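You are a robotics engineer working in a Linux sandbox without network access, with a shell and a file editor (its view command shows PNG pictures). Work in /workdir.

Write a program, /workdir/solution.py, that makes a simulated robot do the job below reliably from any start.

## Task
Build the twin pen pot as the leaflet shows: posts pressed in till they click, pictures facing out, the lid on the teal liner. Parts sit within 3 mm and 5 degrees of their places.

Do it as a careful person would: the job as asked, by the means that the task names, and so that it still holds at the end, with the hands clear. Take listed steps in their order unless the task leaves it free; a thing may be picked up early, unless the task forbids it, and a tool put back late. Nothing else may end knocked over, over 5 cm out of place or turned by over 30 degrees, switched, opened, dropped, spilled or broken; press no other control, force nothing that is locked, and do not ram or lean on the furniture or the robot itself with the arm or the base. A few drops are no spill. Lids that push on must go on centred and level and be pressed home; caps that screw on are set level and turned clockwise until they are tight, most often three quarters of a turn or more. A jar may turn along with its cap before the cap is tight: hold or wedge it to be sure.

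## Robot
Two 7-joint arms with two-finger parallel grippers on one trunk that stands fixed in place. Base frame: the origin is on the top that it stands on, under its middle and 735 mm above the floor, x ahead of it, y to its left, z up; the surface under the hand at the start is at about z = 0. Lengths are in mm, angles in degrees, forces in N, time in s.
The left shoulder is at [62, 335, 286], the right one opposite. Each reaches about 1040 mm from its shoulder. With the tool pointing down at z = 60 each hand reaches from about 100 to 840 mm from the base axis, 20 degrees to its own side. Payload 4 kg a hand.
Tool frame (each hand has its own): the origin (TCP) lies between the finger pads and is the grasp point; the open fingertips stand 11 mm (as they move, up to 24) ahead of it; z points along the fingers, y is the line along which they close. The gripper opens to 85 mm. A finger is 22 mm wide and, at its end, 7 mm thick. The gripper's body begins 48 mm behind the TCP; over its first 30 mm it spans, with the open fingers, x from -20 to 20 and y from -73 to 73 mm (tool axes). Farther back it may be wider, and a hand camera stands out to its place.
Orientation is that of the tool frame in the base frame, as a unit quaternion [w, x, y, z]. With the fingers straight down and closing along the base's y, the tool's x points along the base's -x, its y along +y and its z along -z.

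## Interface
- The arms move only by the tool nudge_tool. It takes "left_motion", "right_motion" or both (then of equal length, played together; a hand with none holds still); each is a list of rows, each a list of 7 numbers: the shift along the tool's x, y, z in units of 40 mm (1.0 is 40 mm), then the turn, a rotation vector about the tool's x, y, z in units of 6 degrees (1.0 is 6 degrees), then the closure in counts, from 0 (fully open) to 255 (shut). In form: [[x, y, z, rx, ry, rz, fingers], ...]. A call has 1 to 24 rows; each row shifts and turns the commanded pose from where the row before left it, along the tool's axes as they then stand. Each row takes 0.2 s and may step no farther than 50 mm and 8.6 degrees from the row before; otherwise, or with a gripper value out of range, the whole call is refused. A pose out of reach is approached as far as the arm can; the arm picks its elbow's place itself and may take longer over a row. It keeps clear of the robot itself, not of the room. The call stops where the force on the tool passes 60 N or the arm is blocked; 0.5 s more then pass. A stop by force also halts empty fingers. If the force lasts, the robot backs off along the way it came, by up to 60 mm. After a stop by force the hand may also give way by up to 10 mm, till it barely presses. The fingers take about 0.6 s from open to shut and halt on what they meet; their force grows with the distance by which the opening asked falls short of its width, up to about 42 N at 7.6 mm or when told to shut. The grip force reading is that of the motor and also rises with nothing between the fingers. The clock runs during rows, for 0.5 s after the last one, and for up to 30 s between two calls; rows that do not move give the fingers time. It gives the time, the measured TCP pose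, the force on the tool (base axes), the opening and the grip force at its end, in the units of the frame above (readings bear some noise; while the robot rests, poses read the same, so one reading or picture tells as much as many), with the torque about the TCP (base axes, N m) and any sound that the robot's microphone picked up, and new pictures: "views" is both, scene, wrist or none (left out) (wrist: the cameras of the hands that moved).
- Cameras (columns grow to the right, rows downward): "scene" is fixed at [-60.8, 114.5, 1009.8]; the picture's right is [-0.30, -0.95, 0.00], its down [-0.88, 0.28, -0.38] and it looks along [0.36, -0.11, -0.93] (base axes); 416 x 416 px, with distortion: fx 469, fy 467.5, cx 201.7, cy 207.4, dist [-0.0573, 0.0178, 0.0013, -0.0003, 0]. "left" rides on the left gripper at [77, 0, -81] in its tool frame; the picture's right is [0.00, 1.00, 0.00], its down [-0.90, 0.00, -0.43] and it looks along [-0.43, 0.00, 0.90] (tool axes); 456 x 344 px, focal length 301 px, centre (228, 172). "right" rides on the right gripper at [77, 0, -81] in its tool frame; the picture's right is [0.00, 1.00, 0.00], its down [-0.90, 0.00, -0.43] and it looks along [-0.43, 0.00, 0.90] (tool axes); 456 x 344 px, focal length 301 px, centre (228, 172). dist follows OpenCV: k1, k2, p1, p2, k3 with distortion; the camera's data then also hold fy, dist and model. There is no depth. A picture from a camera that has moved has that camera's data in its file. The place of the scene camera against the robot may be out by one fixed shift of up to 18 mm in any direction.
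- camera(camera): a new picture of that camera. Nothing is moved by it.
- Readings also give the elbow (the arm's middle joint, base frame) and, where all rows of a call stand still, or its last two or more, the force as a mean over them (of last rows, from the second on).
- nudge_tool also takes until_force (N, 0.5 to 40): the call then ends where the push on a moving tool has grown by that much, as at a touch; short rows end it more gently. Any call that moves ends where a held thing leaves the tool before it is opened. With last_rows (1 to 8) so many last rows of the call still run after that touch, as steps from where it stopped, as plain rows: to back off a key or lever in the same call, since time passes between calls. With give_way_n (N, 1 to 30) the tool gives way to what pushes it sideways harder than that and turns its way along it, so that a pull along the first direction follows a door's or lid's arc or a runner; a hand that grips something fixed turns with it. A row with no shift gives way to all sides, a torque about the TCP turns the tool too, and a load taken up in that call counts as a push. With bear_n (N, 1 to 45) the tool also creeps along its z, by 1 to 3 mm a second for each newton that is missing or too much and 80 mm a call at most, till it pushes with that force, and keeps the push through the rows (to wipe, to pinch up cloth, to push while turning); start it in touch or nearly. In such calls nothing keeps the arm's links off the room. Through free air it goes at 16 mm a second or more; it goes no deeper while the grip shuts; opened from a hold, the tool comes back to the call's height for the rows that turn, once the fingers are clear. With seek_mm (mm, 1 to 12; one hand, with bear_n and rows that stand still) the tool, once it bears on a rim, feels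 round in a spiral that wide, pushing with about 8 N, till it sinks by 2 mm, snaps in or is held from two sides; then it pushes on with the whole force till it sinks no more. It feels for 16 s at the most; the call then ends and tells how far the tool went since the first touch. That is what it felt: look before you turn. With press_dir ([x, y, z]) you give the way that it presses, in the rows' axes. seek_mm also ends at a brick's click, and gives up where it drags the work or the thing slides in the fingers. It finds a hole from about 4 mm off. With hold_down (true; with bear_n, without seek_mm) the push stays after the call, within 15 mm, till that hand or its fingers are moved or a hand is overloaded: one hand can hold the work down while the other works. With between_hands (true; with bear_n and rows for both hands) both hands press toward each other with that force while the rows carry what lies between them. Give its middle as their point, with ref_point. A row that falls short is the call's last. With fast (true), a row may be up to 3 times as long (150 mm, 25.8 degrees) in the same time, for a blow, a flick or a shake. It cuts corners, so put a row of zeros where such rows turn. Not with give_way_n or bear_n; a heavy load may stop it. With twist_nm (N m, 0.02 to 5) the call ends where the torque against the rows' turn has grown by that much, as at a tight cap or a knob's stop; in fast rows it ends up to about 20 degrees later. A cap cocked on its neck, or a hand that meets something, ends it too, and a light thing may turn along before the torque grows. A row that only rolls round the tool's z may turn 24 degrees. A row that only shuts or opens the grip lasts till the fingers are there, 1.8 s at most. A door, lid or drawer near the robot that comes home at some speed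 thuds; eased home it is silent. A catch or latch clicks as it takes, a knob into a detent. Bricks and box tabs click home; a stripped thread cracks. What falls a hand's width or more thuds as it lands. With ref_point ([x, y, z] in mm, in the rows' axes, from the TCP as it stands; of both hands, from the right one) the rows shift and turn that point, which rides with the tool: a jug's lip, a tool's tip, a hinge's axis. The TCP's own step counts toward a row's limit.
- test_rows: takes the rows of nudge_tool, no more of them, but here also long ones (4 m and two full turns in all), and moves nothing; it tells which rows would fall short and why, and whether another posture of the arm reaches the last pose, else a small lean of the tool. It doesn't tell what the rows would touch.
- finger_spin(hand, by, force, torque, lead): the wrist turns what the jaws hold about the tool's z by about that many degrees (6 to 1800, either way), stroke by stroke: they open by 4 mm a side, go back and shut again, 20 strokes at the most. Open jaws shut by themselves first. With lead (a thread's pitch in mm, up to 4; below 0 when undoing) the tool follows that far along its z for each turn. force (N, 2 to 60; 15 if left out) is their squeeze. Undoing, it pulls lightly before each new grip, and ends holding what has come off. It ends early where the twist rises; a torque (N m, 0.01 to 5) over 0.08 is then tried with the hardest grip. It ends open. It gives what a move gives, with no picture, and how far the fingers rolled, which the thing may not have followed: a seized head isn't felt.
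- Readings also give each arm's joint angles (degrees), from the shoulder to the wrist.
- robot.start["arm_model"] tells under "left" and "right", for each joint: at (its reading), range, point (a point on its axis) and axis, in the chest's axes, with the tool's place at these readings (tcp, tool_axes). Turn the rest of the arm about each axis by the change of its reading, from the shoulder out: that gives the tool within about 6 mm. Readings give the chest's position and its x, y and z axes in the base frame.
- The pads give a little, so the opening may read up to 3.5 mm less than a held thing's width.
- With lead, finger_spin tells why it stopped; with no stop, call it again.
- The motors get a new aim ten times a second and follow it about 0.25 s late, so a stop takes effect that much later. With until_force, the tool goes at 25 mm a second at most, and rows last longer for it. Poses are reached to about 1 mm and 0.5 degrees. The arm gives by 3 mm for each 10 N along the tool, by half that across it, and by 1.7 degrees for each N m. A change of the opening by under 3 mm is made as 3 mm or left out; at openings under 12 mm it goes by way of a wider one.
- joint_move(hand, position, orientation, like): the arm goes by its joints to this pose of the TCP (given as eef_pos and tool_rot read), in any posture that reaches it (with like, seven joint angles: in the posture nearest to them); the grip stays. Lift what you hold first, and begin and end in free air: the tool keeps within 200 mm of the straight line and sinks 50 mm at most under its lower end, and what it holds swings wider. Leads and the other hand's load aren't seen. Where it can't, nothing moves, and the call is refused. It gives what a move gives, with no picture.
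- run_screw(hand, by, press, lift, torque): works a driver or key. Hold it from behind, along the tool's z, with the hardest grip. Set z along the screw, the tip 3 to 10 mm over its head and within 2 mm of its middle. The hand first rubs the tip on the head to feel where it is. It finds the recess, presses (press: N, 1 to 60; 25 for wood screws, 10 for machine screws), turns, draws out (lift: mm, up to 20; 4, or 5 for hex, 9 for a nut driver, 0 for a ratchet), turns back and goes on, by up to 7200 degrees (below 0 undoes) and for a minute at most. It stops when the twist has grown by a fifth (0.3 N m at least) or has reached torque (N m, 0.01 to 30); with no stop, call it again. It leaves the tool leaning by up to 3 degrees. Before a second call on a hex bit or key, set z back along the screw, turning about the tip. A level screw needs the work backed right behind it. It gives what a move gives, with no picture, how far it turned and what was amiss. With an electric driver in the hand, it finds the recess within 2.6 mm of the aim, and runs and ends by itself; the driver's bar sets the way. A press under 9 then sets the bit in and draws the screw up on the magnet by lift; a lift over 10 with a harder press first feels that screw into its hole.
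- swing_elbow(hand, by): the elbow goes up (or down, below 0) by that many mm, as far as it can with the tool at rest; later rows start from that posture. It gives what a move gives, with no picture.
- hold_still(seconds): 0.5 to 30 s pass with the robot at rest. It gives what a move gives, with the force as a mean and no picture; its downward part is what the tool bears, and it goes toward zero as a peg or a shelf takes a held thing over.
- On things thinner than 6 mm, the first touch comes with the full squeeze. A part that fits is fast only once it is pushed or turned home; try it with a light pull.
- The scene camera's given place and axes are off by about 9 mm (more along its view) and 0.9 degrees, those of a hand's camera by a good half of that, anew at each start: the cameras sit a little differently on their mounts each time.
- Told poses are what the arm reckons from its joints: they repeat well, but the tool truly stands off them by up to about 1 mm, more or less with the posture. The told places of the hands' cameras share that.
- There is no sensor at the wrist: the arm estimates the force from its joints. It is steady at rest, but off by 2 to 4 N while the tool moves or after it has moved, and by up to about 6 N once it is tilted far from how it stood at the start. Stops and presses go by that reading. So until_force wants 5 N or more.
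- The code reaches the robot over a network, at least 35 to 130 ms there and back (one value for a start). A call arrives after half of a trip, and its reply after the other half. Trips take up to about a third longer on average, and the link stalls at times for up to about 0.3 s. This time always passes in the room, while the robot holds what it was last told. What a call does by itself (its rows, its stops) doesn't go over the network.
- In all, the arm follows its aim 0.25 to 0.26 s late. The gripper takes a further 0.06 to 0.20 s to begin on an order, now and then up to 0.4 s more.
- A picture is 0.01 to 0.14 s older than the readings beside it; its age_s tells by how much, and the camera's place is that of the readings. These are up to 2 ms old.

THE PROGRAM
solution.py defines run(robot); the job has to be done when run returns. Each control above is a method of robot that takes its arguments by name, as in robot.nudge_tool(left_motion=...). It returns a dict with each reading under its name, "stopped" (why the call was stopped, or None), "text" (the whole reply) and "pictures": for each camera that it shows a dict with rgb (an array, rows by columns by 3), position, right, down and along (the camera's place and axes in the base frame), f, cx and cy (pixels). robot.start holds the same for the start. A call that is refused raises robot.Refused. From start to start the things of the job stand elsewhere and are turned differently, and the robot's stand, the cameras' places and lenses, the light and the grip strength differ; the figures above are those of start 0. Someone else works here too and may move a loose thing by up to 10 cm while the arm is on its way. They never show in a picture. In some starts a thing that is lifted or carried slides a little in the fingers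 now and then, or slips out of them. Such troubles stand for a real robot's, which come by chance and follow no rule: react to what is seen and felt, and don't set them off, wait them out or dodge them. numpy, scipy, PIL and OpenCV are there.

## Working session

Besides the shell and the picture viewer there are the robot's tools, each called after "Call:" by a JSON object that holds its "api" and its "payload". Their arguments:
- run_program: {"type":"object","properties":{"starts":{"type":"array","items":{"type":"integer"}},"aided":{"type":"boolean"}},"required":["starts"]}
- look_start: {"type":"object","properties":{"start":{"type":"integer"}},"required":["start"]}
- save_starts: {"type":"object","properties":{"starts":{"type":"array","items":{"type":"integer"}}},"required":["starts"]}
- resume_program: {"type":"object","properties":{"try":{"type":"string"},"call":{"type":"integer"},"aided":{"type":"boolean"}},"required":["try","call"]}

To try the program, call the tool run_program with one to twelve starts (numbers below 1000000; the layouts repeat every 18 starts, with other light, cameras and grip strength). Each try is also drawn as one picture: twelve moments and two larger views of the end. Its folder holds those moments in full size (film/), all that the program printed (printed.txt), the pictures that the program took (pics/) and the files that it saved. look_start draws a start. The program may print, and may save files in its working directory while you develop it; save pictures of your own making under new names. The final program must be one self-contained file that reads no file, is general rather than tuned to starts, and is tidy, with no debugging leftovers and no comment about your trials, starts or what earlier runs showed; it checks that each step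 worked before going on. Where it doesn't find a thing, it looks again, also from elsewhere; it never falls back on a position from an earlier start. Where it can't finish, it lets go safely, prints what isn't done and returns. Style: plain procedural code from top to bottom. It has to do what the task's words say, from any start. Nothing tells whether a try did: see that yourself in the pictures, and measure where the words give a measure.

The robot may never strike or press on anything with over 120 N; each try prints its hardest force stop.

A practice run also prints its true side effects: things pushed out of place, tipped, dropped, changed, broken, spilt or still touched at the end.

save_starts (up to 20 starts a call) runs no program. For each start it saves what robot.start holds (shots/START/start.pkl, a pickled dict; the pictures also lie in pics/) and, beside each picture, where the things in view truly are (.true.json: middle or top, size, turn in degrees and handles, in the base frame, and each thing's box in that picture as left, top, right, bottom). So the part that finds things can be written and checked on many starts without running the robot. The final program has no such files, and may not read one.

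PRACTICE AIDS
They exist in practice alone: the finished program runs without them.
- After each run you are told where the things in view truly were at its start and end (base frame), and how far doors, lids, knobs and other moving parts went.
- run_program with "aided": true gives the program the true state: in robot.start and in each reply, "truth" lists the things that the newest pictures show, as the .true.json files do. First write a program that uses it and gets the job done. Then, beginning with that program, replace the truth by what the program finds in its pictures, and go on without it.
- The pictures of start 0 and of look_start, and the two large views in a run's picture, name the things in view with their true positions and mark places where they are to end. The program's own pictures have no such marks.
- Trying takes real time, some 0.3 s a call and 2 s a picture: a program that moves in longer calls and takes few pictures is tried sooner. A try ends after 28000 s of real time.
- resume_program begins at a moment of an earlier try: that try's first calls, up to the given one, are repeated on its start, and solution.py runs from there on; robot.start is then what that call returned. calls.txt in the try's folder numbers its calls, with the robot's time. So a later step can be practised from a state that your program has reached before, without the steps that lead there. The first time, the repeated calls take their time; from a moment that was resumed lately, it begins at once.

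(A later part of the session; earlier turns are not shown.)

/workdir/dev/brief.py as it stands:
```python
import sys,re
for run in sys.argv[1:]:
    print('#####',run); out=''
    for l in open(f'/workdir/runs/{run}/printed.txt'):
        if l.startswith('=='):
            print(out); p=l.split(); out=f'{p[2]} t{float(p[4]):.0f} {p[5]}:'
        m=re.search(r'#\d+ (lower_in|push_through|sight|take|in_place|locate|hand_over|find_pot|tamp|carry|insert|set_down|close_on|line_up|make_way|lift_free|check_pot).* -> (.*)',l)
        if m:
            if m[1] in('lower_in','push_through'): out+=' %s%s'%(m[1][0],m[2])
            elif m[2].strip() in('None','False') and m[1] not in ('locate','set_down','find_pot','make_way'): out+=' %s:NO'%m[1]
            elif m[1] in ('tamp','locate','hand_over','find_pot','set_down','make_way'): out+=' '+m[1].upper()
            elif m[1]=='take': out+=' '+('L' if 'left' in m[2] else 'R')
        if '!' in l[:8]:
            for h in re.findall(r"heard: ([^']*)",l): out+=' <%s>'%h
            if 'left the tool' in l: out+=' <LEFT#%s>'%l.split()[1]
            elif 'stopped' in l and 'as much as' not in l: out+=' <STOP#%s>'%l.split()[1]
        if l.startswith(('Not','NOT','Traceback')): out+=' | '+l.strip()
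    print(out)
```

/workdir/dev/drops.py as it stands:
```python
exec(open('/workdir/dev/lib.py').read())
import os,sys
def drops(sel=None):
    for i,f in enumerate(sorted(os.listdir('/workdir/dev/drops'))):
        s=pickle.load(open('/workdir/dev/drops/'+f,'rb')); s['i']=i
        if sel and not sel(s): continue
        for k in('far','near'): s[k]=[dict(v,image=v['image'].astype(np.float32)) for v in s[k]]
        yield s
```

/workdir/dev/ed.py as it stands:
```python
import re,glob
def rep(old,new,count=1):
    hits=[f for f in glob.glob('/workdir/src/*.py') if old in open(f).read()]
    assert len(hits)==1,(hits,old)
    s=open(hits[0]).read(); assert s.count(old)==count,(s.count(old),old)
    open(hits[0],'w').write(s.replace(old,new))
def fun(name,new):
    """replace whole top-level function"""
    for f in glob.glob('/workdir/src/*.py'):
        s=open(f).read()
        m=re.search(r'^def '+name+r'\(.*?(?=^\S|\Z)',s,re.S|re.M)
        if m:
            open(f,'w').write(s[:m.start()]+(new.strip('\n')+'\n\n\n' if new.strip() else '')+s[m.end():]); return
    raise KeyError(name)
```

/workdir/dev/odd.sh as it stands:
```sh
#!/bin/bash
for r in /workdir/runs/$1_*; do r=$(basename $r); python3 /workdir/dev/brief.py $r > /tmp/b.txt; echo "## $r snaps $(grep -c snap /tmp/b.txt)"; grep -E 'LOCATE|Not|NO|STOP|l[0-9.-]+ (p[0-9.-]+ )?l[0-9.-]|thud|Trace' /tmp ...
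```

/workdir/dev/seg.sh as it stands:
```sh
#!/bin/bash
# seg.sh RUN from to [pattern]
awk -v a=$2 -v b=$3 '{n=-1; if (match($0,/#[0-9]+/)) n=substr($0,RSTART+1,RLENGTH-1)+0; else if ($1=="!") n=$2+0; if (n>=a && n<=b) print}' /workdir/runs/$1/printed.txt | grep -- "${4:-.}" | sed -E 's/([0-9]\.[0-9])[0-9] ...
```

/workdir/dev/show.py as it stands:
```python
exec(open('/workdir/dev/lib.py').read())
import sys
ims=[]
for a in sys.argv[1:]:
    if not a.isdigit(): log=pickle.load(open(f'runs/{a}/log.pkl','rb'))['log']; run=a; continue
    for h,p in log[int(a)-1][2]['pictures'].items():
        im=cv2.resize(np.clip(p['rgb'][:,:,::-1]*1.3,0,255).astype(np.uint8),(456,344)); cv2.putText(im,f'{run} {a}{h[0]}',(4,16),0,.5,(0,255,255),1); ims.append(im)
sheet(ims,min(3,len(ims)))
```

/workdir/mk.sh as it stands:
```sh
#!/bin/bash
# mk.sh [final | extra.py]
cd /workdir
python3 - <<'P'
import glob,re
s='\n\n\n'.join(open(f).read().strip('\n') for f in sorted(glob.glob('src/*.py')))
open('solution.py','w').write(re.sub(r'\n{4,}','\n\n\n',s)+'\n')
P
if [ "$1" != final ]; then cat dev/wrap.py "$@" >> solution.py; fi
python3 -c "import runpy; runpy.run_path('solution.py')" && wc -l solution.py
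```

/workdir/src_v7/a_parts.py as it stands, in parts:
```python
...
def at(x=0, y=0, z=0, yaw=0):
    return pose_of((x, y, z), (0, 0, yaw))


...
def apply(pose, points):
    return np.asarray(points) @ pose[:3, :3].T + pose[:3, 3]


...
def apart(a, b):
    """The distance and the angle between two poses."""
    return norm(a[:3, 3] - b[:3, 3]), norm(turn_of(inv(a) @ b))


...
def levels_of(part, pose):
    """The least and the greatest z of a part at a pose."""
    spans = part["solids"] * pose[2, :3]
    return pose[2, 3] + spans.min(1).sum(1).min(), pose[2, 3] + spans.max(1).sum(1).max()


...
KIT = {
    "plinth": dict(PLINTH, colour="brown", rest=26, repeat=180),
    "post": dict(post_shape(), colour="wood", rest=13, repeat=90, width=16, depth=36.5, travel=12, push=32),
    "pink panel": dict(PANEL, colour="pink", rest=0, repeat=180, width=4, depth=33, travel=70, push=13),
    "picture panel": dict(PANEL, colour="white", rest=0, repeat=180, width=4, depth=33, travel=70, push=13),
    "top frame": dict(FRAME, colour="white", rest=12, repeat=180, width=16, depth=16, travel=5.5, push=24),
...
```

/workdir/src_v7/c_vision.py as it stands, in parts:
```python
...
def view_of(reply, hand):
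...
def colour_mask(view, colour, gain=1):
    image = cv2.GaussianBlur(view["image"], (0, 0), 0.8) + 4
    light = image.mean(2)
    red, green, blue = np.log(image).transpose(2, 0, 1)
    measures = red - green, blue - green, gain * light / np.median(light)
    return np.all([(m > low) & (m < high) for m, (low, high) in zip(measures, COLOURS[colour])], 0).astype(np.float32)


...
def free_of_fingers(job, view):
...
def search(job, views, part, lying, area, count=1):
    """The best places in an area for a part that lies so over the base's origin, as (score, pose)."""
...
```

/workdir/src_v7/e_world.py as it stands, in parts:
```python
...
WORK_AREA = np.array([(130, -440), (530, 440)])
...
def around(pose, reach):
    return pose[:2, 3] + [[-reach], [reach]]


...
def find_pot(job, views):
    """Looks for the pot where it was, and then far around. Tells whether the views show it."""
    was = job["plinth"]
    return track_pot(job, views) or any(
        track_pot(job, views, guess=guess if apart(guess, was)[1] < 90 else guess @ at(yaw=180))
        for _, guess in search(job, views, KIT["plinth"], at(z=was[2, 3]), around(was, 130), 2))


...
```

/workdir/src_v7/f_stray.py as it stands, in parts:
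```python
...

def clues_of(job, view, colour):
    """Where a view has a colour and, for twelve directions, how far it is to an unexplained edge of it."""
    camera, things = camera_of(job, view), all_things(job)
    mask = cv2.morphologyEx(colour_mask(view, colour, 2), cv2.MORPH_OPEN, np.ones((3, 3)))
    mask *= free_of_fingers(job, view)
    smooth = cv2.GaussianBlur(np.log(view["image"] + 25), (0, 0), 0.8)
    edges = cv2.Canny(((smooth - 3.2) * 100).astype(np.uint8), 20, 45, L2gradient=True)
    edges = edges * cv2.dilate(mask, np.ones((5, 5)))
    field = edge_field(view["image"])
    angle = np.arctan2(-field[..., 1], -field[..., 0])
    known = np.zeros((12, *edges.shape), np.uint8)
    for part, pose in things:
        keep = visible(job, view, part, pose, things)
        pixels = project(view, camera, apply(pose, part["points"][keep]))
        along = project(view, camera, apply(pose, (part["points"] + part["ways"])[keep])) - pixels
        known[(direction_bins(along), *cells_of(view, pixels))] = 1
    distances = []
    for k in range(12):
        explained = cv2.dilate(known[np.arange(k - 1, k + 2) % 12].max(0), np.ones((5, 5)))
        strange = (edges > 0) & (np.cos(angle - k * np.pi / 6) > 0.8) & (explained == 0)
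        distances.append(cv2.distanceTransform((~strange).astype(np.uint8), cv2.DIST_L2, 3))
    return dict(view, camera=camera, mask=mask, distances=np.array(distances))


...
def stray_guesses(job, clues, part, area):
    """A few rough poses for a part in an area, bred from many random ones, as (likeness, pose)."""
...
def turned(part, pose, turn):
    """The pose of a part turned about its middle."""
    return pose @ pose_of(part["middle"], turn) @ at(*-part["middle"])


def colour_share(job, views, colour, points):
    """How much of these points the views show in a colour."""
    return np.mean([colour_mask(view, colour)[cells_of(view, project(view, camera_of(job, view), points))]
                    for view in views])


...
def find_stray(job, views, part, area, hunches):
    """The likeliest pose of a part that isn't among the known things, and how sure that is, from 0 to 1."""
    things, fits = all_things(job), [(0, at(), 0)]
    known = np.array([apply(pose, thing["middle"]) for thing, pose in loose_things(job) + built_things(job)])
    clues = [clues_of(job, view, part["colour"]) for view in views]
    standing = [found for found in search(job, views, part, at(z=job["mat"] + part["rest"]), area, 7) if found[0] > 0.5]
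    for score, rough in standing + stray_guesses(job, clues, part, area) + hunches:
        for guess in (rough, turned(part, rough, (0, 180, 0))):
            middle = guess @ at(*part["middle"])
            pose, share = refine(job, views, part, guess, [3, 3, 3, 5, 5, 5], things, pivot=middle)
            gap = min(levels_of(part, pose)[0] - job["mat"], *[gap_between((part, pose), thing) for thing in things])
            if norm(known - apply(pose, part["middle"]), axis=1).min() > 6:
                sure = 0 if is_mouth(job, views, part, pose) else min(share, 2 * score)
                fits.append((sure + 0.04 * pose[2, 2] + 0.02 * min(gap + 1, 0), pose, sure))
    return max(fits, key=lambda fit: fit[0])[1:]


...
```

Call:
{"api": "run_program", "payload": {"starts": [30,31,32,33,34,35,36,38], "aided": true}}

```text
start 30: the program ran to its end; ended at 892 s after 288 calls; force stops 0; side effects: none; picture: runs/020_start30/film.png
truly, at the start (base frame, mm): pen pot plinth middle [310.0, 98.0, 22.0], turned -90.0 degrees; picture panel middle [445.0, -170.0, 44.0], turned -90.0 degrees; picture panel middle [385.0, -170.0, 44.0], turned -90.0 degrees; picture panel middle [325.0, -170.0, 44.0], turned -90.0 degrees; picture panel middle [265.0, -170.0, 44.0], turned -90.0 degrees; pink panel middle [445.0, -262.0, 44.0], turned -90.0 degrees; pink panel middle [385.0, -262.0, 44.0], turned -90.0 degrees; pink panel middle [325.0, -262.0, 44.0], turned -90.0 degrees; white top frame middle [435.0, 255.0, 24.0], turned -90.0 degrees; red liner middle [435.0, 124.0, 53.0], turned -90.0 degrees; teal liner middle [435.0, 44.0, 53.0], turned -90.0 degrees; liner lid middle [255.0, -262.0, 21.0], turned -90.0 degrees; grooved post middle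 [280.0, 232.0, 54.0], turned -90.0 degrees; grooved post middle [280.0, 280.0, 54.0], turned -90.0 degrees; grooved post middle [280.0, 328.0, 54.0], turned -90.0 degrees; grooved post middle [335.0, 232.0, 54.0], turned -90.0 degrees
truly, at the end (base frame, mm): pen pot plinth middle [312.0, 96.0, 22.0], turned -90.0 degrees; picture panel middle [445.0, -170.0, 44.0], turned -90.0 degrees; picture panel middle [385.0, -170.0, 44.0], turned -90.0 degrees; picture panel middle [325.0, -170.0, 44.0], turned -90.0 degrees; picture panel middle [16.0, 113.0, 2.0], turned 84.0 degrees; pink panel middle [312.0, 96.0, 70.0], turned 179.0 degrees; pink panel middle [312.0, 160.0, 70.0], turned 0.0 degrees; pink panel middle [311.0, 32.0, 70.0], turned -180.0 degrees; white top frame middle [435.0, 255.0, 24.0], turned -90.0 degrees; red liner middle [435.0, 124.0, 53.0], turned -90.0 degrees; teal liner middle [435.0, 44.0, 53.0], turned -90.0 degrees; liner lid middle [254.0, -262.0, 21.0], turned -90.0 degrees; grooved post middle [344.0, 160.0, 67.0], turned -90.0 degrees; grooved post middle [344.0, 96.0, 67.0], turned -90.0 degrees; grooved post middle [344.0, 32.0, 67.0], turned -89.0 degrees; grooved post middle [280.0, 160.0, 67.0], turned -90.0 degrees
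                                                                                                                                                                                                                                                                                                                                                                                                                                                                                                                                                                                                                                                                                                                                                                                                                                                                                                                                                                                                                                                                                                                                                                                                                                                                                                                                                                                                                                                                                                                                                                                                                                                                                                                                                                                                                                                                                                                                                                                                                                                                                                                                                                                                                                                                                                                                                                                                                                                                             
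END built 9 real 1496 s cpu 187 {'left': '[-0.49 0.37 0.44|0.1 -0.5 0.0]', 'right': '[3.79 2.66 13.87|0.2 -0.1 0.1]'}

start 31: the program ran to its end; ended at 1213 s after 429 calls; force stops 0; side effects: none; picture: runs/020_start31/film.png
truly, at the start (base frame, mm): pen pot plinth middle [310.0, 98.0, 22.0], turned -90.0 degrees; picture panel middle [445.0, -170.0, 44.0], turned -90.0 degrees; picture panel middle [385.0, -170.0, 44.0], turned -90.0 degrees; picture panel middle [325.0, -170.0, 44.0], turned -90.0 degrees; picture panel middle [265.0, -170.0, 44.0], turned -90.0 degrees; pink panel middle [445.0, -262.0, 44.0], turned -90.0 degrees; pink panel middle [385.0, -262.0, 44.0], turned -90.0 degrees; pink panel middle [325.0, -262.0, 44.0], turned -90.0 degrees; white top frame middle [435.0, 255.0, 24.0], turned -90.0 degrees; red liner middle [435.0, 124.0, 53.0], turned -90.0 degrees; teal liner middle [435.0, 44.0, 53.0], turned -90.0 degrees; liner lid middle [255.0, -262.0, 21.0], turned -90.0 degrees; grooved post middle [280.0, 232.0, 54.0], turned -90.0 degrees; grooved post middle [280.0, 280.0, 54.0], turned -90.0 degrees; grooved post middle [280.0, 328.0, 54.0], turned -90.0 degrees; grooved post middle [335.0, 232.0, 54.0], turned -90.0 degrees
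truly, at the end (base frame, mm): pen pot plinth middle [312.0, 97.0, 22.0], turned -90.0 degrees; picture panel middle [280.0, 130.0, 70.0], turned -90.0 degrees; picture panel middle [280.0, 66.0, 70.0], turned -90.0 degrees; white top frame middle [312.0, 97.0, 108.0], turned -90.0 degrees; red liner middle [313.0, 128.0, 79.0], turned -90.0 degrees; teal liner middle [313.0, 64.0, 79.0], turned -90.0 degrees; liner lid middle [312.0, 64.0, 128.0], turned -90.0 degrees; grooved post middle [280.0, 33.0, 67.0], turned -91.0 degrees; grooved post middle [344.0, 97.0, 67.0], turned -91.0 degrees; grooved post middle [344.0, 33.0, 67.0], turned -91.0 degrees; grooved post middle [280.0, 161.0, 67.0], turned -91.0 degrees; grooved post middle [344.0, 161.0, 67.0], turned -90.0 degrees; grooved post middle [280.0, 97.0, 67.0], turned -90.0 degrees
                                                                                                                                                                                                                                                                                                                                                                                                                                                                                                                                                                                                                                                                                                                                                                                                                                                                                                                                                                                                                                                                                                                                                                                                                                                                                                                                                                                                                                                                                                                                                                                                     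                                                                                                                                                                                                                                                                                                                                                                                                                                                                                                                                                                                                                                                                                                                                                                                                                                                                     
END built 17 real 2139 s cpu 193 {'left': '[5.11 3.03 4.41|-0.3 -0.3 0.0]', 'right': '[-0.79 2.99 -6.58|-0.0 0.3 -0.1]'}

start 32: the program ran to its end; ended at 1028 s after 382 calls; force stops 0; side effects: none; picture: runs/020_start32/film.png
truly, at the start (base frame, mm): pen pot plinth middle [310.0, 98.0, 22.0], turned -90.0 degrees; picture panel middle [445.0, -170.0, 44.0], turned -90.0 degrees; picture panel middle [385.0, -170.0, 44.0], turned -90.0 degrees; picture panel middle [325.0, -170.0, 44.0], turned -90.0 degrees; picture panel middle [265.0, -170.0, 44.0], turned -90.0 degrees; pink panel middle [445.0, -262.0, 44.0], turned -90.0 degrees; pink panel middle [385.0, -262.0, 44.0], turned -90.0 degrees; pink panel middle [325.0, -262.0, 44.0], turned -90.0 degrees; white top frame middle [435.0, 255.0, 24.0], turned -90.0 degrees; red liner middle [435.0, 124.0, 53.0], turned -90.0 degrees; teal liner middle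 [435.0, 44.0, 53.0], turned -90.0 degrees; liner lid middle [255.0, -262.0, 21.0], turned -90.0 degrees; grooved post middle [280.0, 232.0, 54.0], turned -90.0 degrees; grooved post middle [280.0, 280.0, 54.0], turned -90.0 degrees; grooved post middle [280.0, 328.0, 54.0], turned -90.0 degrees; grooved post middle [335.0, 232.0, 54.0], turned -90.0 degrees
truly, at the end (base frame, mm): pen pot plinth middle [312.0, 96.0, 22.0], turned -90.0 degrees; picture panel middle [280.0, 127.0, 70.0], turned -90.0 degrees; picture panel middle [280.0, 63.0, 70.0], turned -90.0 degrees; picture panel middle [344.0, 128.0, 70.0], turned 90.0 degrees; picture panel middle [344.0, 64.0, 70.0], turned 90.0 degrees; pink panel middle [313.0, 160.0, 70.0], turned 0.0 degrees; white top frame middle [312.0, 95.0, 108.0], turned -90.0 degrees; red liner middle [313.0, 126.0, 79.0], turned 0.0 degrees; teal liner middle [313.0, 63.0, 79.0], turned -90.0 degrees; liner lid middle [313.0, 63.0, 128.0], turned -90.0 degrees; grooved post middle [344.0, 159.0, 67.0], turned -90.0 degrees; grooved post middle [280.0, 96.0, 67.0], turned -90.0 degrees; grooved post middle [344.0, 31.0, 67.0], turned -90.0 degrees; grooved post middle [280.0, 160.0, 67.0], turned -91.0 degrees; grooved post middle [280.0, 32.0, 67.0], turned -89.0 degrees; grooved post middle [344.0, 95.0, 67.0], turned -89.0 degrees
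                                                                                                                                                                                                                                                                                                                                                                                                                                                                                                                                                                                                                                                                                                                                                                                                                                                                                                                                                                                                                                                                                                                                                                                                                                                                                                                                                                                                                                                                                                                                                                                                                                                                                                                                                                                                                                                                                                                                                                                                                                                                                                                                                                                                                                                                                                                                                                                                                                                                          
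END built 17 real 1932 s cpu 153 {'left': '[-0.91 -1.64 -1.81|-0.4 -0.1 -0.2]', 'right': '[0.78 4.74 5.16|0.1 0.4 0.1]'}

start 33: the program ran to its end; ended at 783 s after 253 calls; force stops 0; side effects: none; picture: runs/020_start33/film.png
truly, at the start (base frame, mm): pen pot plinth middle [310.0, 98.0, 22.0], turned -90.0 degrees; picture panel middle [445.0, -170.0, 44.0], turned -90.0 degrees; picture panel middle [385.0, -170.0, 44.0], turned -90.0 degrees; picture panel middle [325.0, -170.0, 44.0], turned -90.0 degrees; picture panel middle [265.0, -170.0, 44.0], turned -90.0 degrees; pink panel middle [445.0, -262.0, 44.0], turned -90.0 degrees; pink panel middle [385.0, -262.0, 44.0], turned -90.0 degrees; pink panel middle [325.0, -262.0, 44.0], turned -90.0 degrees; white top frame middle [435.0, 255.0, 24.0], turned -90.0 degrees; red liner middle [435.0, 124.0, 53.0], turned -90.0 degrees; teal liner middle [435.0, 44.0, 53.0], turned -90.0 degrees; liner lid middle [255.0, -262.0, 21.0], turned -90.0 degrees; grooved post middle [280.0, 232.0, 54.0], turned -90.0 degrees; grooved post middle [280.0, 280.0, 54.0], turned -90.0 degrees; grooved post middle [280.0, 328.0, 54.0], turned -90.0 degrees; grooved post middle [335.0, 232.0, 54.0], turned -90.0 degrees
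truly, at the end (base frame, mm): pen pot plinth middle [311.0, 98.0, 22.0], turned -90.0 degrees; picture panel middle [294.0, 68.0, 69.0], turned -90.0 degrees; picture panel middle [385.0, -170.0, 44.0], turned -90.0 degrees; picture panel middle [325.0, -170.0, 44.0], turned -90.0 degrees; picture panel middle [265.0, -170.0, 44.0], turned -90.0 degrees; pink panel middle [311.0, 99.0, 70.0], turned -180.0 degrees; pink panel middle [310.0, 163.0, 70.0], turned -180.0 degrees; pink panel middle [312.0, 34.0, 70.0], turned -180.0 degrees; white top frame middle [435.0, 255.0, 24.0], turned -90.0 degrees; red liner middle [435.0, 124.0, 53.0], turned -90.0 degrees; teal liner middle [435.0, 44.0, 53.0], turned -90.0 degrees; liner lid middle [255.0, -262.0, 21.0], turned -90.0 degrees; grooved post middle [279.0, 98.0, 67.0], turned -89.0 degrees; grooved post middle [280.0, 34.0, 67.0], turned -89.0 degrees; grooved post middle [344.0, 35.0, 67.0], turned -89.0 degrees; grooved post middle [279.0, 162.0, 67.0], turned -89.0 degrees
                                                                                                                                                                                                                                                                                                                                                                                                                                                                                                                                                                                                                                                                                                                                                                                                                                                                                                                                                                                                                                                                                                                                                                                                                                                                                                                                                                                                   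                                                                                                                                                                                                                                                                                                                                                                                                                                                                                                                                                                                                                                                                                                                                                                                                                                                                                                                                                                                                                                                                        
END built 9 real 1445 s cpu 166 {'left': '[-3.47 0.75 3.77|0.2 0.4 -0.6]', 'right': '[-1.76 -2.05 0.28|-0.1 0.7 -0.3]'}

start 34: the program ran to its end; ended at 1015 s after 377 calls; force stops 0; side effects: none; picture: runs/020_start34/film.png
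truly, at the start (base frame, mm): pen pot plinth middle [310.0, 98.0, 22.0], turned -90.0 degrees; picture panel middle [445.0, -170.0, 44.0], turned -90.0 degrees; picture panel middle [385.0, -170.0, 44.0], turned -90.0 degrees; picture panel middle [325.0, -170.0, 44.0], turned -90.0 degrees; picture panel middle [265.0, -170.0, 44.0], turned -90.0 degrees; pink panel middle [445.0, -262.0, 44.0], turned -90.0 degrees; pink panel middle [385.0, -262.0, 44.0], turned -90.0 degrees; pink panel middle [325.0, -262.0, 44.0], turned -90.0 degrees; white top frame middle [435.0, 255.0, 24.0], turned -90.0 degrees; red liner middle [435.0, 124.0, 53.0], turned -90.0 degrees; teal liner middle [435.0, 44.0, 53.0], turned -90.0 degrees; liner lid middle [255.0, -262.0, 21.0], turned -90.0 degrees; grooved post middle [280.0, 232.0, 54.0], turned -90.0 degrees; grooved post middle [280.0, 280.0, 54.0], turned -90.0 degrees; grooved post middle [280.0, 328.0, 54.0], turned -90.0 degrees; grooved post middle [335.0, 232.0, 54.0], turned -90.0 degrees
truly, at the end (base frame, mm): pen pot plinth middle [312.0, 95.0, 22.0], turned -90.0 degrees; picture panel middle [280.0, 127.0, 70.0], turned -90.0 degrees; picture panel middle [280.0, 63.0, 70.0], turned -90.0 degrees; pink panel middle [312.0, 159.0, 70.0], turned 0.0 degrees; white top frame middle [311.0, 95.0, 108.0], turned -90.0 degrees; red liner middle [311.0, 127.0, 79.0], turned -90.0 degrees; teal liner middle [312.0, 63.0, 79.0], turned -90.0 degrees; liner lid middle [311.0, 63.0, 128.0], turned -89.0 degrees; grooved post middle [280.0, 95.0, 67.0], turned -90.0 degrees; grooved post middle [280.0, 31.0, 67.0], turned -89.0 degrees; grooved post middle [344.0, 31.0, 67.0], turned -90.0 degrees; grooved post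 middle [280.0, 159.0, 67.0], turned -90.0 degrees; grooved post middle [344.0, 159.0, 67.0], turned -90.0 degrees; grooved post middle [344.0, 95.0, 67.0], turned -90.0 degrees; orange t-shirt middle [261.0, 587.0, 38.0], its own corners (two of the hem, then the upper outer ends) [[188.0, 587.0, 1.0], [260.0, 601.0, 1.0], [314.0, 494.0, 1.0], [212.0, 672.0, 1.0]], the middle of its top edge [340.0, 578.0, 7.0], 19% lying open
                                                                                                                                                                                                                                                                                                                                                                                                                                                                                                                                                                                                                                                                                                                                                                                                                                                                                                                                                                                                                                                                                                                                                                                                                                                                                                                                                                                                                                                                                                                                                                                                                                                                                                                                                                                                                                                                                                                                                                                                                                                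                                                                                                                                                                                                                                                                                                                                                                                                                          
END built 17 real 1811 s cpu 143 {'left': '[-3.20 0.12 1.98|0.0 -0.2 0.7]', 'right': '[-5.31 -3.67 -0.95|0.2 0.3 -0.1]'}

start 35: the program ran to its end; ended at 1192 s after 415 calls; force stops 0; side effects: none; picture: runs/020_start35/film.png
truly, at the start (base frame, mm): pen pot plinth middle [310.0, 98.0, 22.0], turned -90.0 degrees; picture panel middle [445.0, -170.0, 44.0], turned -90.0 degrees; picture panel middle [385.0, -170.0, 44.0], turned -90.0 degrees; picture panel middle [325.0, -170.0, 44.0], turned -90.0 degrees; picture panel middle [265.0, -170.0, 44.0], turned -90.0 degrees; pink panel middle [445.0, -262.0, 44.0], turned -90.0 degrees; pink panel middle [385.0, -262.0, 44.0], turned -90.0 degrees; pink panel middle [325.0, -262.0, 44.0], turned -90.0 degrees; white top frame middle [435.0, 255.0, 24.0], turned -90.0 degrees; red liner middle [435.0, 124.0, 53.0], turned -90.0 degrees; teal liner middle [435.0, 44.0, 53.0], turned -90.0 degrees; liner lid middle [255.0, -262.0, 21.0], turned -90.0 degrees; grooved post middle [280.0, 232.0, 54.0], turned -90.0 degrees; grooved post middle [280.0, 280.0, 54.0], turned -90.0 degrees; grooved post middle [280.0, 328.0, 54.0], turned -90.0 degrees; grooved post middle [335.0, 232.0, 54.0], turned -90.0 degrees
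truly, at the end (base frame, mm): pen pot plinth middle [313.0, 97.0, 22.0], turned -90.0 degrees; picture panel middle [281.0, 129.0, 70.0], turned -90.0 degrees; picture panel middle [281.0, 64.0, 70.0], turned -90.0 degrees; white top frame middle [313.0, 97.0, 108.0], turned -90.0 degrees; red liner middle [313.0, 128.0, 79.0], turned -91.0 degrees; teal liner middle [314.0, 64.0, 79.0], turned -90.0 degrees; liner lid middle [314.0, 63.0, 128.0], turned -90.0 degrees; grooved post middle [281.0, 97.0, 67.0], turned -90.0 degrees; grooved post middle [281.0, 33.0, 67.0], turned -90.0 degrees; grooved post middle [281.0, 161.0, 67.0], turned -90.0 degrees; grooved post middle [345.0, 32.0, 67.0], turned -90.0 degrees; grooved post middle [345.0, 96.0, 67.0], turned -90.0 degrees; orange t-shirt middle [261.0, 587.0, 38.0], its own corners (two of the hem, then the upper outer ends) [[188.0, 587.0, 1.0], [260.0, 601.0, 1.0], [314.0, 494.0, 1.0], [212.0, 672.0, 1.0]], the middle of its top edge [340.0, 578.0, 7.0], 19% lying open
                                                                                                                                                                                                                                                                                                                                                                                                                                                                                                                                                                                                                                                                                                                                                                                                                                                                                                                                                                                                                                                                                                                                                                                                                                                                                                                                                                                                       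                                                                                                                                                                                                                                                                                                                                                                                                                                                                                                                                                                                                                                                                                                                                                                                                                                                                                                                                                                                                                                                                   
END built 17 real 2146 s cpu 216 {'left': '[4.27 -4.68 10.93|-0.5 -0.0 -0.3]', 'right': '[1.36 4.95 4.11|0.2 -0.3 0.0]'}

start 36: the program ran to its end; ended at 1882 s after 642 calls; force stops 0; side effects: none; picture: runs/020_start36/film.png
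truly, at the start (base frame, mm): pen pot plinth middle [310.0, 98.0, 22.0], turned -90.0 degrees; picture panel middle [445.0, -170.0, 44.0], turned -90.0 degrees; picture panel middle [385.0, -170.0, 44.0], turned -90.0 degrees; picture panel middle [325.0, -170.0, 44.0], turned -90.0 degrees; picture panel middle [265.0, -170.0, 44.0], turned -90.0 degrees; pink panel middle [445.0, -262.0, 44.0], turned -90.0 degrees; pink panel middle [385.0, -262.0, 44.0], turned -90.0 degrees; pink panel middle [325.0, -262.0, 44.0], turned -90.0 degrees; white top frame middle [435.0, 255.0, 24.0], turned -90.0 degrees; red liner middle [435.0, 124.0, 53.0], turned -90.0 degrees; teal liner middle [435.0, 44.0, 53.0], turned -90.0 degrees; liner lid middle [255.0, -262.0, 21.0], turned -90.0 degrees; grooved post middle [280.0, 232.0, 54.0], turned -90.0 degrees; grooved post middle [280.0, 280.0, 54.0], turned -90.0 degrees; grooved post middle [280.0, 328.0, 54.0], turned -90.0 degrees; grooved post middle [335.0, 232.0, 54.0], turned -90.0 degrees
truly, at the end (base frame, mm): pen pot plinth middle [312.0, 96.0, 22.0], turned -90.0 degrees; picture panel middle [280.0, 64.0, 70.0], turned -89.0 degrees; picture panel middle [280.0, 127.0, 70.0], turned -89.0 degrees; pink panel middle [313.0, 32.0, 70.0], turned -179.0 degrees; white top frame middle [312.0, 95.0, 108.0], turned -89.0 degrees; red liner middle [312.0, 126.0, 79.0], turned 1.0 degrees; teal liner middle [313.0, 62.0, 79.0], turned -89.0 degrees; liner lid middle [313.0, 62.0, 128.0], turned -89.0 degrees; grooved post middle [280.0, 95.0, 67.0], turned 179.0 degrees; grooved post middle [344.0, 96.0, 67.0], turned -89.0 degrees; grooved post middle [345.0, 32.0, 67.0], turned -90.0 degrees; grooved post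 middle [280.0, 159.0, 67.0], turned -90.0 degrees; grooved post middle [281.0, 31.0, 67.0], turned -180.0 degrees; orange t-shirt middle [261.0, 587.0, 38.0], its own corners (two of the hem, then the upper outer ends) [[188.0, 587.0, 1.0], [260.0, 601.0, 1.0], [314.0, 494.0, 1.0], [212.0, 672.0, 1.0]], the middle of its top edge [340.0, 578.0, 7.0], 19% lying open
                                                                                                                                                                                                                                                                                                                                                                                                                                                                                                                                                                                                                                                                                                                                                                                                                                                                                                                                                                                                                                                                                                                                                                                                                                                                                                                                                                                                                                                                                                                                                                                                                                                                                                                                                                                                                                                                                                                                                                                                                                                                                                               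                                                                                                                                                                                                                                                                                                                                                           
END built 17 real 3159 s cpu 337 {'left': '[-0.55 -0.04 -2.20|-0.0 -0.1 0.1]', 'right': '[0.75 1.18 6.62|-0.1 0.8 0.3]'}

start 38: the program ran to its end; ended at 1048 s after 381 calls; force stops 0; side effects: none; picture: runs/020_start38/film.png
truly, at the start (base frame, mm): pen pot plinth middle [310.0, 98.0, 22.0], turned -90.0 degrees; picture panel middle [445.0, -170.0, 44.0], turned -90.0 degrees; picture panel middle [385.0, -170.0, 44.0], turned -90.0 degrees; picture panel middle [325.0, -170.0, 44.0], turned -90.0 degrees; picture panel middle [265.0, -170.0, 44.0], turned -90.0 degrees; pink panel middle [445.0, -262.0, 44.0], turned -90.0 degrees; pink panel middle [385.0, -262.0, 44.0], turned -90.0 degrees; pink panel middle [325.0, -262.0, 44.0], turned -90.0 degrees; white top frame middle [435.0, 255.0, 24.0], turned -90.0 degrees; red liner middle [435.0, 124.0, 53.0], turned -90.0 degrees; teal liner middle [435.0, 44.0, 53.0], turned -90.0 degrees; liner lid middle [255.0, -262.0, 21.0], turned -90.0 degrees; grooved post middle [280.0, 232.0, 54.0], turned -90.0 degrees; grooved post middle [280.0, 280.0, 54.0], turned -90.0 degrees; grooved post middle [280.0, 328.0, 54.0], turned -90.0 degrees; grooved post middle [335.0, 232.0, 54.0], turned -90.0 degrees
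truly, at the end (base frame, mm): pen pot plinth middle [312.0, 96.0, 22.0], turned -90.0 degrees; picture panel middle [280.0, 64.0, 70.0], turned -90.0 degrees; picture panel middle [280.0, 128.0, 70.0], turned -90.0 degrees; picture panel middle [344.0, 64.0, 70.0], turned 90.0 degrees; picture panel middle [344.0, 128.0, 70.0], turned 90.0 degrees; white top frame middle [311.0, 96.0, 108.0], turned -90.0 degrees; red liner middle [312.0, 127.0, 79.0], turned -180.0 degrees; teal liner middle [312.0, 64.0, 79.0], turned -90.0 degrees; liner lid middle [312.0, 64.0, 128.0], turned 0.0 degrees; grooved post middle [344.0, 160.0, 67.0], turned -90.0 degrees; grooved post middle [344.0, 96.0, 67.0], turned -90.0 degrees; grooved post middle [344.0, 32.0, 67.0], turned -89.0 degrees; grooved post middle [280.0, 159.0, 67.0], turned -90.0 degrees; grooved post middle [280.0, 95.0, 67.0], turned -90.0 degrees; grooved post middle [280.0, 31.0, 67.0], turned -90.0 degrees; orange t-shirt middle [261.0, 587.0, 38.0], its own corners (two of the hem, then the upper outer ends) [[188.0, 587.0, 1.0], [260.0, 601.0, 1.0], [314.0, 494.0, 1.0], [212.0, 672.0, 1.0]], the middle of its top edge [340.0, 578.0, 7.0], 19% lying open
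                                                                                                                                                                                                                                                                                                                                                                                                                                                                                                                                                                                                                                                                                                                                                                                                                                                                                                                                                                                                                                                                                                                                                                                                                                                                                                                                                                                                                                                                                                                                                                                                                                                                                                                                                                                                                                                                                                                                                                                                                                                                                                                                                                                                                                                                                                                                                                                                                                                                         
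END built 17 real 1844 s cpu 145 {'left': '[1.19 0.71 -4.12|-0.2 -0.1 0.1]', 'right': '[4.80 -3.95 4.61|-0.2 -0.1 -0.1]'}
```

```bash
cd /workdir && ./mk.sh final; dev/odd.sh 020
```

```text
1548 solution.py
## 020_start30 snaps 6
169 t487 pink: R <thud> <LEFT#176> carry:NO LOCATE R HAND_OVER l0.93
218 t620 picture: L <LEFT#227> carry:NO | Not done: the picture panel can't be found. 
## 020_start31 snaps 6
109 t361 post: L l10.30 l2.42 <snap> p-9.08 TAMP
235 t663 picture: R <thud> <LEFT#243> carry:NO LOCATE L HAND_OVER l0.40
284 t802 picture: L <thud> <LEFT#294> carry:NO LOCATE R <LEFT#315> hand_over:NO LOCATE R HAND_OVER l0.44
## 020_start32 snaps 6
149 t440 pink: R <thud> <LEFT#156> carry:NO LOCATE L HAND_OVER l1.00
235 t664 picture: R <LEFT#242> carry:NO LOCATE R l1.08
## 020_start33 snaps 6
194 t551 picture: R <thud> <LEFT#202> carry:NO | Not done: the picture panel can't be found. 
## 020_start34 snaps 6
227 t617 picture: R <thud> <LEFT#236> carry:NO LOCATE L HAND_OVER l0.61
328 t886 red: L <LEFT#336> line_up:NO insert:NO LOCATE TAMP
352 t954 lid: L <LEFT#359> carry:NO LOCATE TAMP
## 020_start35 snaps 6
134 t412 pink: R <thud> <LEFT#142> carry:NO LOCATE R HAND_OVER l1.01
198 t586 pink: R <thud> <LEFT#205> carry:NO LOCATE R HAND_OVER l1.45
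333 t940 top: L <LEFT#341> carry:NO LOCATE TAMP
374 t1080 red: L <LEFT#382> line_up:NO insert:NO LOCATE <LEFT#397> TAMP
## 020_start36 snaps 6
83 t300 post: R <thud> <LEFT#90> carry:NO LOCATE L hand_over:NO SET_DOWN LOCATE R HAND_OVER l1.41 <snap> TAMP
219 t668 pink: R <thud> <LEFT#225> carry:NO LOCATE L HAND_OVER l1.16
294 t875 picture: R <LEFT#302> carry:NO LOCATE L HAND_OVER line_up:NO insert:NO SET_DOWN LOCATE L HAND_OVER l1.19
424 t1252 picture: R <thud, thud> <LEFT#433> carry:NO LOCATE L HAND_OVER l0.43
516 t1510 teal: L <LEFT#524> carry:NO LOCATE L l72.41 p-0.19
551 t1607 red: L <LEFT#558> carry:NO LOCATE R HAND_OVER l73.68 p1.18
605 t1772 lid: L <LEFT#613> carry:NO LOCATE L l0.68
## 020_start38 snaps 6
247 t681 picture: R <thud> <LEFT#256> carry:NO LOCATE L HAND_OVER l1.22
348 t954 lid: L <thud> <LEFT#355> carry:NO LOCATE R l-0.26
```

```bash
cd /workdir && W=150 dev/seg.sh 020_start33 200 260 'find_stray\|find_seated\|!' | head -20; W=150 dev/seg.sh 020_start30 224 232 '!'; python3 dev/show.py 020_start33 208 209 210 211 212 020_start30 228
```

```text
! 201 568.0 right [277.8, 129.6, 213.8] F [1.9, 0.0, -1.1] w 10 ['heard: thud']
! 202 RIGDROP row 12 left the tool
#209 find_seated (v206,v207,v208,v209) -> ([279.2 130.8 45.8|0.7 -0.3 90.9],0.4)
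#209 find_stray (v206,v207,v208,v209) -> ([415.3 262.7 10|3.5 0.2 89.6],0.5)
#213 find_seated (v210,v211,v212,v213) -> ([278.7 131.0 69.2|0 0 90.6],0.2)
#213 find_stray (v210,v211,v212,v213) -> ([279.8 129.0 69.7|-2.4 4.5 92.2],0.5)
#219 find_seated (v215,v216,v217,v218,v219) -> ([278.7 130.1 41.0|-0.3 0 90.4],0.4)
#219 find_stray (v215,v216,v217,v218,v219) -> ([274.9 130.2 40.5|7.5 -0.5 92.9],0.4)
#224 find_seated (v220,v221,v222,v223,v224) -> ([278.5 130.3 72.4|-0.6 0.2 90.2],0.4)
#224 find_stray (v220,v221,v222,v223,v224) -> ([397.4 204.6 12.1|1.1 -0.9 5.1],0.4)
#228 find_seated (v225,v226,v227,v228) -> ([279.0 130.5 34.9|0 0 90.4],0.0)
#228 find_stray (v225,v226,v227,v228) -> ([511.4 -165.5 48.8|-21.8 -0.4 -85.5],0.5)
#233 find_seated (v229,v230,v231,v232,v233) -> ([279.0 130.5 34.9|0 0 90.4],0.0)
#233 find_stray (v229,v230,v231,v232,v233) -> ([512.7 -167.6 53.1|-20.7 -2.5 -87.0],0.3)
#237 find_seated (v234,v235,v236,v237) -> ([279.0 130.5 34.9|0 0 90.4],0.0)
#237 find_stray (v234,v235,v236,v237) -> ([178.8 -80.1 -1.7|85.7 -13.9 0.4],0.4)
#243 find_seated (v239,v240,v241,v242,v243) -> ([278.3 130.3 38.8|-0.9 -0.3 90.6],0.4)
#243 find_stray (v239,v240,v241,v242,v243) -> ([271.8 130.2 38.2|7.6 0.5 89.5],0.5)
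#248 find_seated (v244,v245,v246,v247,v248) -> ([278.7 129.9 44.5|0 -0.4 90.1],0.3)
#248 find_stray (v244,v245,v246,v247,v248) -> ([89.3 356.5 72.4|-0.5 -2.4 -41.8],0.3)
! 227 RIGDROP row 10 left the tool
```

View /workdir/pics/a.png

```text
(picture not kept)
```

```bash
cd /workdir && cat > dev/mkcases.py <<'E'
"""first far views of each logged look for a missing part, with its true middle"""
exec(open('/workdir/dev/drops.py').read())
import re
NAME={'post':'grooved post','top frame':'white top frame','lid':'liner lid'}
out=[]
for run in [r for r in sorted(os.listdir('runs')) if r[:3] in ('018','019','020')]:
    D=pickle.load(open(f'runs/{run}/log.pkl','rb')); log=D['log']; seen=[]
    F=[[int(x) for x in re.findall(r'v(\d+)',l.split('->')[0])] for l in open(f'runs/{run}/printed.txt') if 'find_seated' in l]
    for name,n,st,a in D['calls']:
        if name!='locate': continue
        kind,place=a; part=KIT[kind]; f=[f for f in F if f[0]>n][0]
        known=[apply(p,part['bounds'].mean(0)) for p in st['loose'][kind]+[st['plinth']@p for k,p in st['built'] if k==kind]]
        T=[t for k in f for t in log[k-1][2].get('truth',[]) if t['name']==NAME.get(kind,kind) and all(norm(t['centre']-q)>6 for q in known)][:1]
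        if not T or any(norm(np.array(T[0]['centre'])-s)<3 for s in seen): continue
        seen.append(T[0]['centre'])
        far=[dict(v,image=v['image'].astype(np.uint8)) for v in [view_of(log[k-1][2],list(log[k-1][2]['pictures'])[0]) for k in f]]
        out.append(dict(run=run,n=n,st=st,kind=kind,far=far,T=T,place=place,spot=st['spot']))
pickle.dump(out,open('dev/cases.pkl','wb'))
from collections import Counter; print(Counter(s['kind'] for s in out))
E
python3 dev/mkcases.py
cat > dev/t_case.py <<'E'
exec(open('/workdir/dev/lib.py').read())
import sys
if len(sys.argv)>3: exec(open(sys.argv[3]).read())
S=[s for s in pickle.load(open('/workdir/dev/cases.pkl','rb')) if any(k in s['kind'] for k in sys.argv[1].split(','))]
for i,s in enumerate(S):
    if i%2!=int(sys.argv[2]): continue
    job=s['st']; part=KIT[s['kind']]; views=[dict(v,image=v['image'].astype(np.float32)) for v in s['far']]
    target=at(*np.clip(s['spot'][:2],*WORK_AREA),job['mat']); t=time.time()
    if apart(target,job['plinth'])[0]<150: find_pot(job,views)
    p,sure=find_stray(job,views,part,np.minimum(around(target,220),WORK_AREA[1]),[])
    T=s['T'][0]; e=norm(apply(p,part['bounds'].mean(0))-T['centre'])
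    print('%2d %s %s %s tilt %d: err %.0f sure %.2f %.0fs %s'%(i,s['run'][1:].replace('start',''),s['kind'][:4],np.array(T['centre'],int),T['tilt'],e,sure,time.time()-t,'MISS' if e>20 else ''),flush=True)
E
cat > dev/t_case.sh <<'E'
#!/bin/bash
export OMP_NUM_THREADS=1 OPENBLAS_NUM_THREADS=1; cd /workdir
python3 dev/t_case.py $1 0 $2 > /tmp/c0.txt & python3 dev/t_case.py $1 1 $2 > /tmp/c1.txt; wait; sort -n /tmp/c0.txt /tmp/c1.txt
E
chmod +x dev/t_case.sh; dev/t_case.sh picture
```

```text
Counter({'picture panel': 26, 'pink panel': 21, 'red liner': 12, 'lid': 11, 'top frame': 8, 'teal liner': 6, 'post': 5})
 0 18_0 pict [ 289 -162   23] tilt 90: err 1 sure 0.97 7s 
 1 18_1 pict [277  62 130] tilt 11: err 246 sure 0.62 7s MISS
 2 18_1 pict [390 -58  11] tilt 90: err 1 sure 0.90 7s 
 3 18_5 pict [ 444 -194   23] tilt 90: err 2 sure 0.97 6s 
 4 18_7 pict [277 -31  11] tilt 90: err 1 sure 0.93 7s 
 5 18_9 pict [310 -56  11] tilt 90: err 0 sure 0.95 7s 
 6 19_11 pict [279  63  70] tilt 0: err 229 sure 0.68 6s MISS
 7 19_27 pict [279 127  70] tilt 0: err 193 sure 0.54 7s MISS
 8 19_27 pict [396 -41  44] tilt 178: err 1 sure 0.97 6s 
 9 19_27 pict [ 272 -147   56] tilt 0: err 0 sure 0.98 7s 
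10 19_4 pict [280 132  70] tilt 0: err 193 sure 0.42 6s MISS
11 19_4 pict [ 325 -170   44] tilt 0: err 1 sure 0.96 6s 
12 19_8 pict [333 -61  11] tilt 90: err 1 sure 0.98 7s 
13 19_9 pict [280 128  70] tilt 0: err 310 sure 0.00 6s MISS
14 19_9 pict [ 326 -168   49] tilt 14: err 5 sure 0.57 6s 
15 20_30 pict [ 16 113   2] tilt 90: err 496 sure 0.43 6s MISS
16 20_31 pict [ 345 -158   23] tilt 90: err 1 sure 0.97 6s 
17 20_31 pict [155  65  27] tilt 90: err 1 sure 0.82 7s 
18 20_31 pict [151  71  27] tilt 90: err 1 sure 0.81 7s 
19 20_32 pict [ 382 -170   43] tilt 6: err 1 sure 0.96 6s 
20 20_33 pict [294  68  69] tilt 7: err 232 sure 0.53 7s MISS
21 20_34 pict [382 -19  11] tilt 90: err 1 sure 0.95 7s 
22 20_36 pict [226 -74  11] tilt 90: err 5 sure 0.89 23s 
23 20_36 pict [333 -26  11] tilt 90: err 1 sure 0.93 7s 
24 20_36 pict [355 -52  11] tilt 90: err 1 sure 0.90 6s 
25 20_38 pict [357 -78  11] tilt 90: err 1 sure 0.94 7s 
```

```bash
cd /workdir && cat > /tmp/v1.py <<'E'
_s=open('/workdir/src/f_stray.py').read() if 'def clues_of' in open('/workdir/src/f_stray.py').read() else [open(f).read() for f in glob.glob('/workdir/src/*.py') if 'def clues_of' in open(f).read()][0]
_s=_s.replace('''mask = cv2.morphologyEx(colour_mask(view, colour, 2), cv2.MORPH_OPEN, np.ones((3, 3)))''','''mask = cv2.morphologyEx(colour_mask(view, colour, 2), cv2.MORPH_OPEN, np.ones((2, 2)))''')
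_s=_s.replace('edges * cv2.dilate(mask, np.ones((5, 5)))','edges * cv2.dilate(mask, np.ones((61, 61))) * free_of_fingers(job, view)')
exec(_s)
E
dev/t_case.sh picture /tmp/v1.py
```

```text
 0 18_0 pict [ 289 -162   23] tilt 90: err 1 sure 0.96 7s 
 1 18_1 pict [277  62 130] tilt 11: err 246 sure 0.62 7s MISS
 2 18_1 pict [390 -58  11] tilt 90: err 1 sure 0.90 7s 
 3 18_5 pict [ 444 -194   23] tilt 90: err 2 sure 0.97 6s 
 4 18_7 pict [277 -31  11] tilt 90: err 1 sure 0.94 7s 
 5 18_9 pict [310 -56  11] tilt 90: err 0 sure 0.93 7s 
 6 19_11 pict [279  63  70] tilt 0: err 229 sure 0.68 7s MISS
 7 19_27 pict [279 127  70] tilt 0: err 193 sure 0.54 7s MISS
 8 19_27 pict [396 -41  44] tilt 178: err 1 sure 0.97 6s 
 9 19_27 pict [ 272 -147   56] tilt 0: err 0 sure 0.98 7s 
10 19_4 pict [280 132  70] tilt 0: err 193 sure 0.42 7s MISS
11 19_4 pict [ 325 -170   44] tilt 0: err 1 sure 0.96 6s 
12 19_8 pict [333 -61  11] tilt 90: err 1 sure 0.98 7s 
13 19_9 pict [280 128  70] tilt 0: err 153 sure 0.43 7s MISS
14 19_9 pict [ 326 -168   49] tilt 14: err 0 sure 0.94 6s 
15 20_30 pict [ 16 113   2] tilt 90: err 496 sure 0.43 7s MISS
16 20_31 pict [ 345 -158   23] tilt 90: err 1 sure 0.95 6s 
17 20_31 pict [155  65  27] tilt 90: err 1 sure 0.82 7s 
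18 20_31 pict [151  71  27] tilt 90: err 1 sure 0.81 6s 
19 20_32 pict [ 382 -170   43] tilt 6: err 1 sure 0.96 6s 
20 20_33 pict [294  68  69] tilt 7: err 232 sure 0.53 7s MISS
21 20_34 pict [382 -19  11] tilt 90: err 1 sure 0.95 7s 
22 20_36 pict [226 -74  11] tilt 90: err 5 sure 0.90 23s 
23 20_36 pict [333 -26  11] tilt 90: err 1 sure 0.93 7s 
24 20_36 pict [355 -52  11] tilt 90: err 1 sure 0.89 6s 
25 20_38 pict [357 -78  11] tilt 90: err 1 sure 0.94 7s 
```

```bash
cd /workdir && python3 - <<'E'
exec(open('dev/ed.py').read())
rep('cv2.MORPH_OPEN, np.ones((3, 3)))','cv2.MORPH_OPEN, np.ones((2, 2)))')
rep('edges * cv2.dilate(mask, np.ones((5, 5)))','edges * cv2.dilate(mask, np.ones((61, 61))) * free_of_fingers(job, view)')
rep('''    standing = [found for found in search(job, views, part, at(z=job["mat"] + part["rest"]), area, 7) if found[0] > 0.5]
    for score, rough in standing + stray_guesses(job, clues, part, area) + hunches:
''','''    for score, rough in level_guesses(job, views, part, area) + stray_guesses(job, clues, part, area) + hunches:
''')
rep('''def colour_share(job, views, colour, points):''','''def level_guesses(job, views, part, area):
    """Rough poses for a part that rests upright or on its side on the mat, a rack or the plinth, as (score, pose)."""
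    guesses = []
    for angle, rise in itertools.product((0, 90), (0, 12, KIT["plinth"]["rest"])):
        square = turned(part, at(), (0, angle, 0))
        guesses += search(job, views, part, at(z=job["mat"] + rise - levels_of(part, square)[0]) @ square, area, 7)
    return [(score, pose) for score, pose in guesses if score > 0.5]


def colour_share(job, views, colour, points):''')
E
dev/t_case.sh picture | awk '{printf "%s:%s/%s/%s%s  ", $1,$(NF-3-($NF=="MISS")),$(NF-1-($NF=="MISS")),$(NF-($NF=="MISS")),($NF=="MISS"?"!":"")}'
```

```text
0:1/0.96/25s  1:250/0.64/26s!  2:1/0.90/24s  3:2/0.97/22s  4:1/0.94/25s  5:0/0.93/26s  6:1/0.96/26s  7:1/0.95/25s  8:1/0.97/25s  9:0/0.98/26s  10:1/0.97/25s  11:1/0.96/25s  12:1/0.98/26s  13:1/0.96/26s  14:0/0.94/25s  15:473/0.47/26s!  16:1/0.95/25s  17:1/0.82/27s  18:1/0.81/27s  19:1/0.96/26s  20:2/0.92/26s  21:1/0.95/27s  22:5/0.90/42s  23:1/0.93/27s  24:197/0.90/22s!  25:1/0.94/24s  
```

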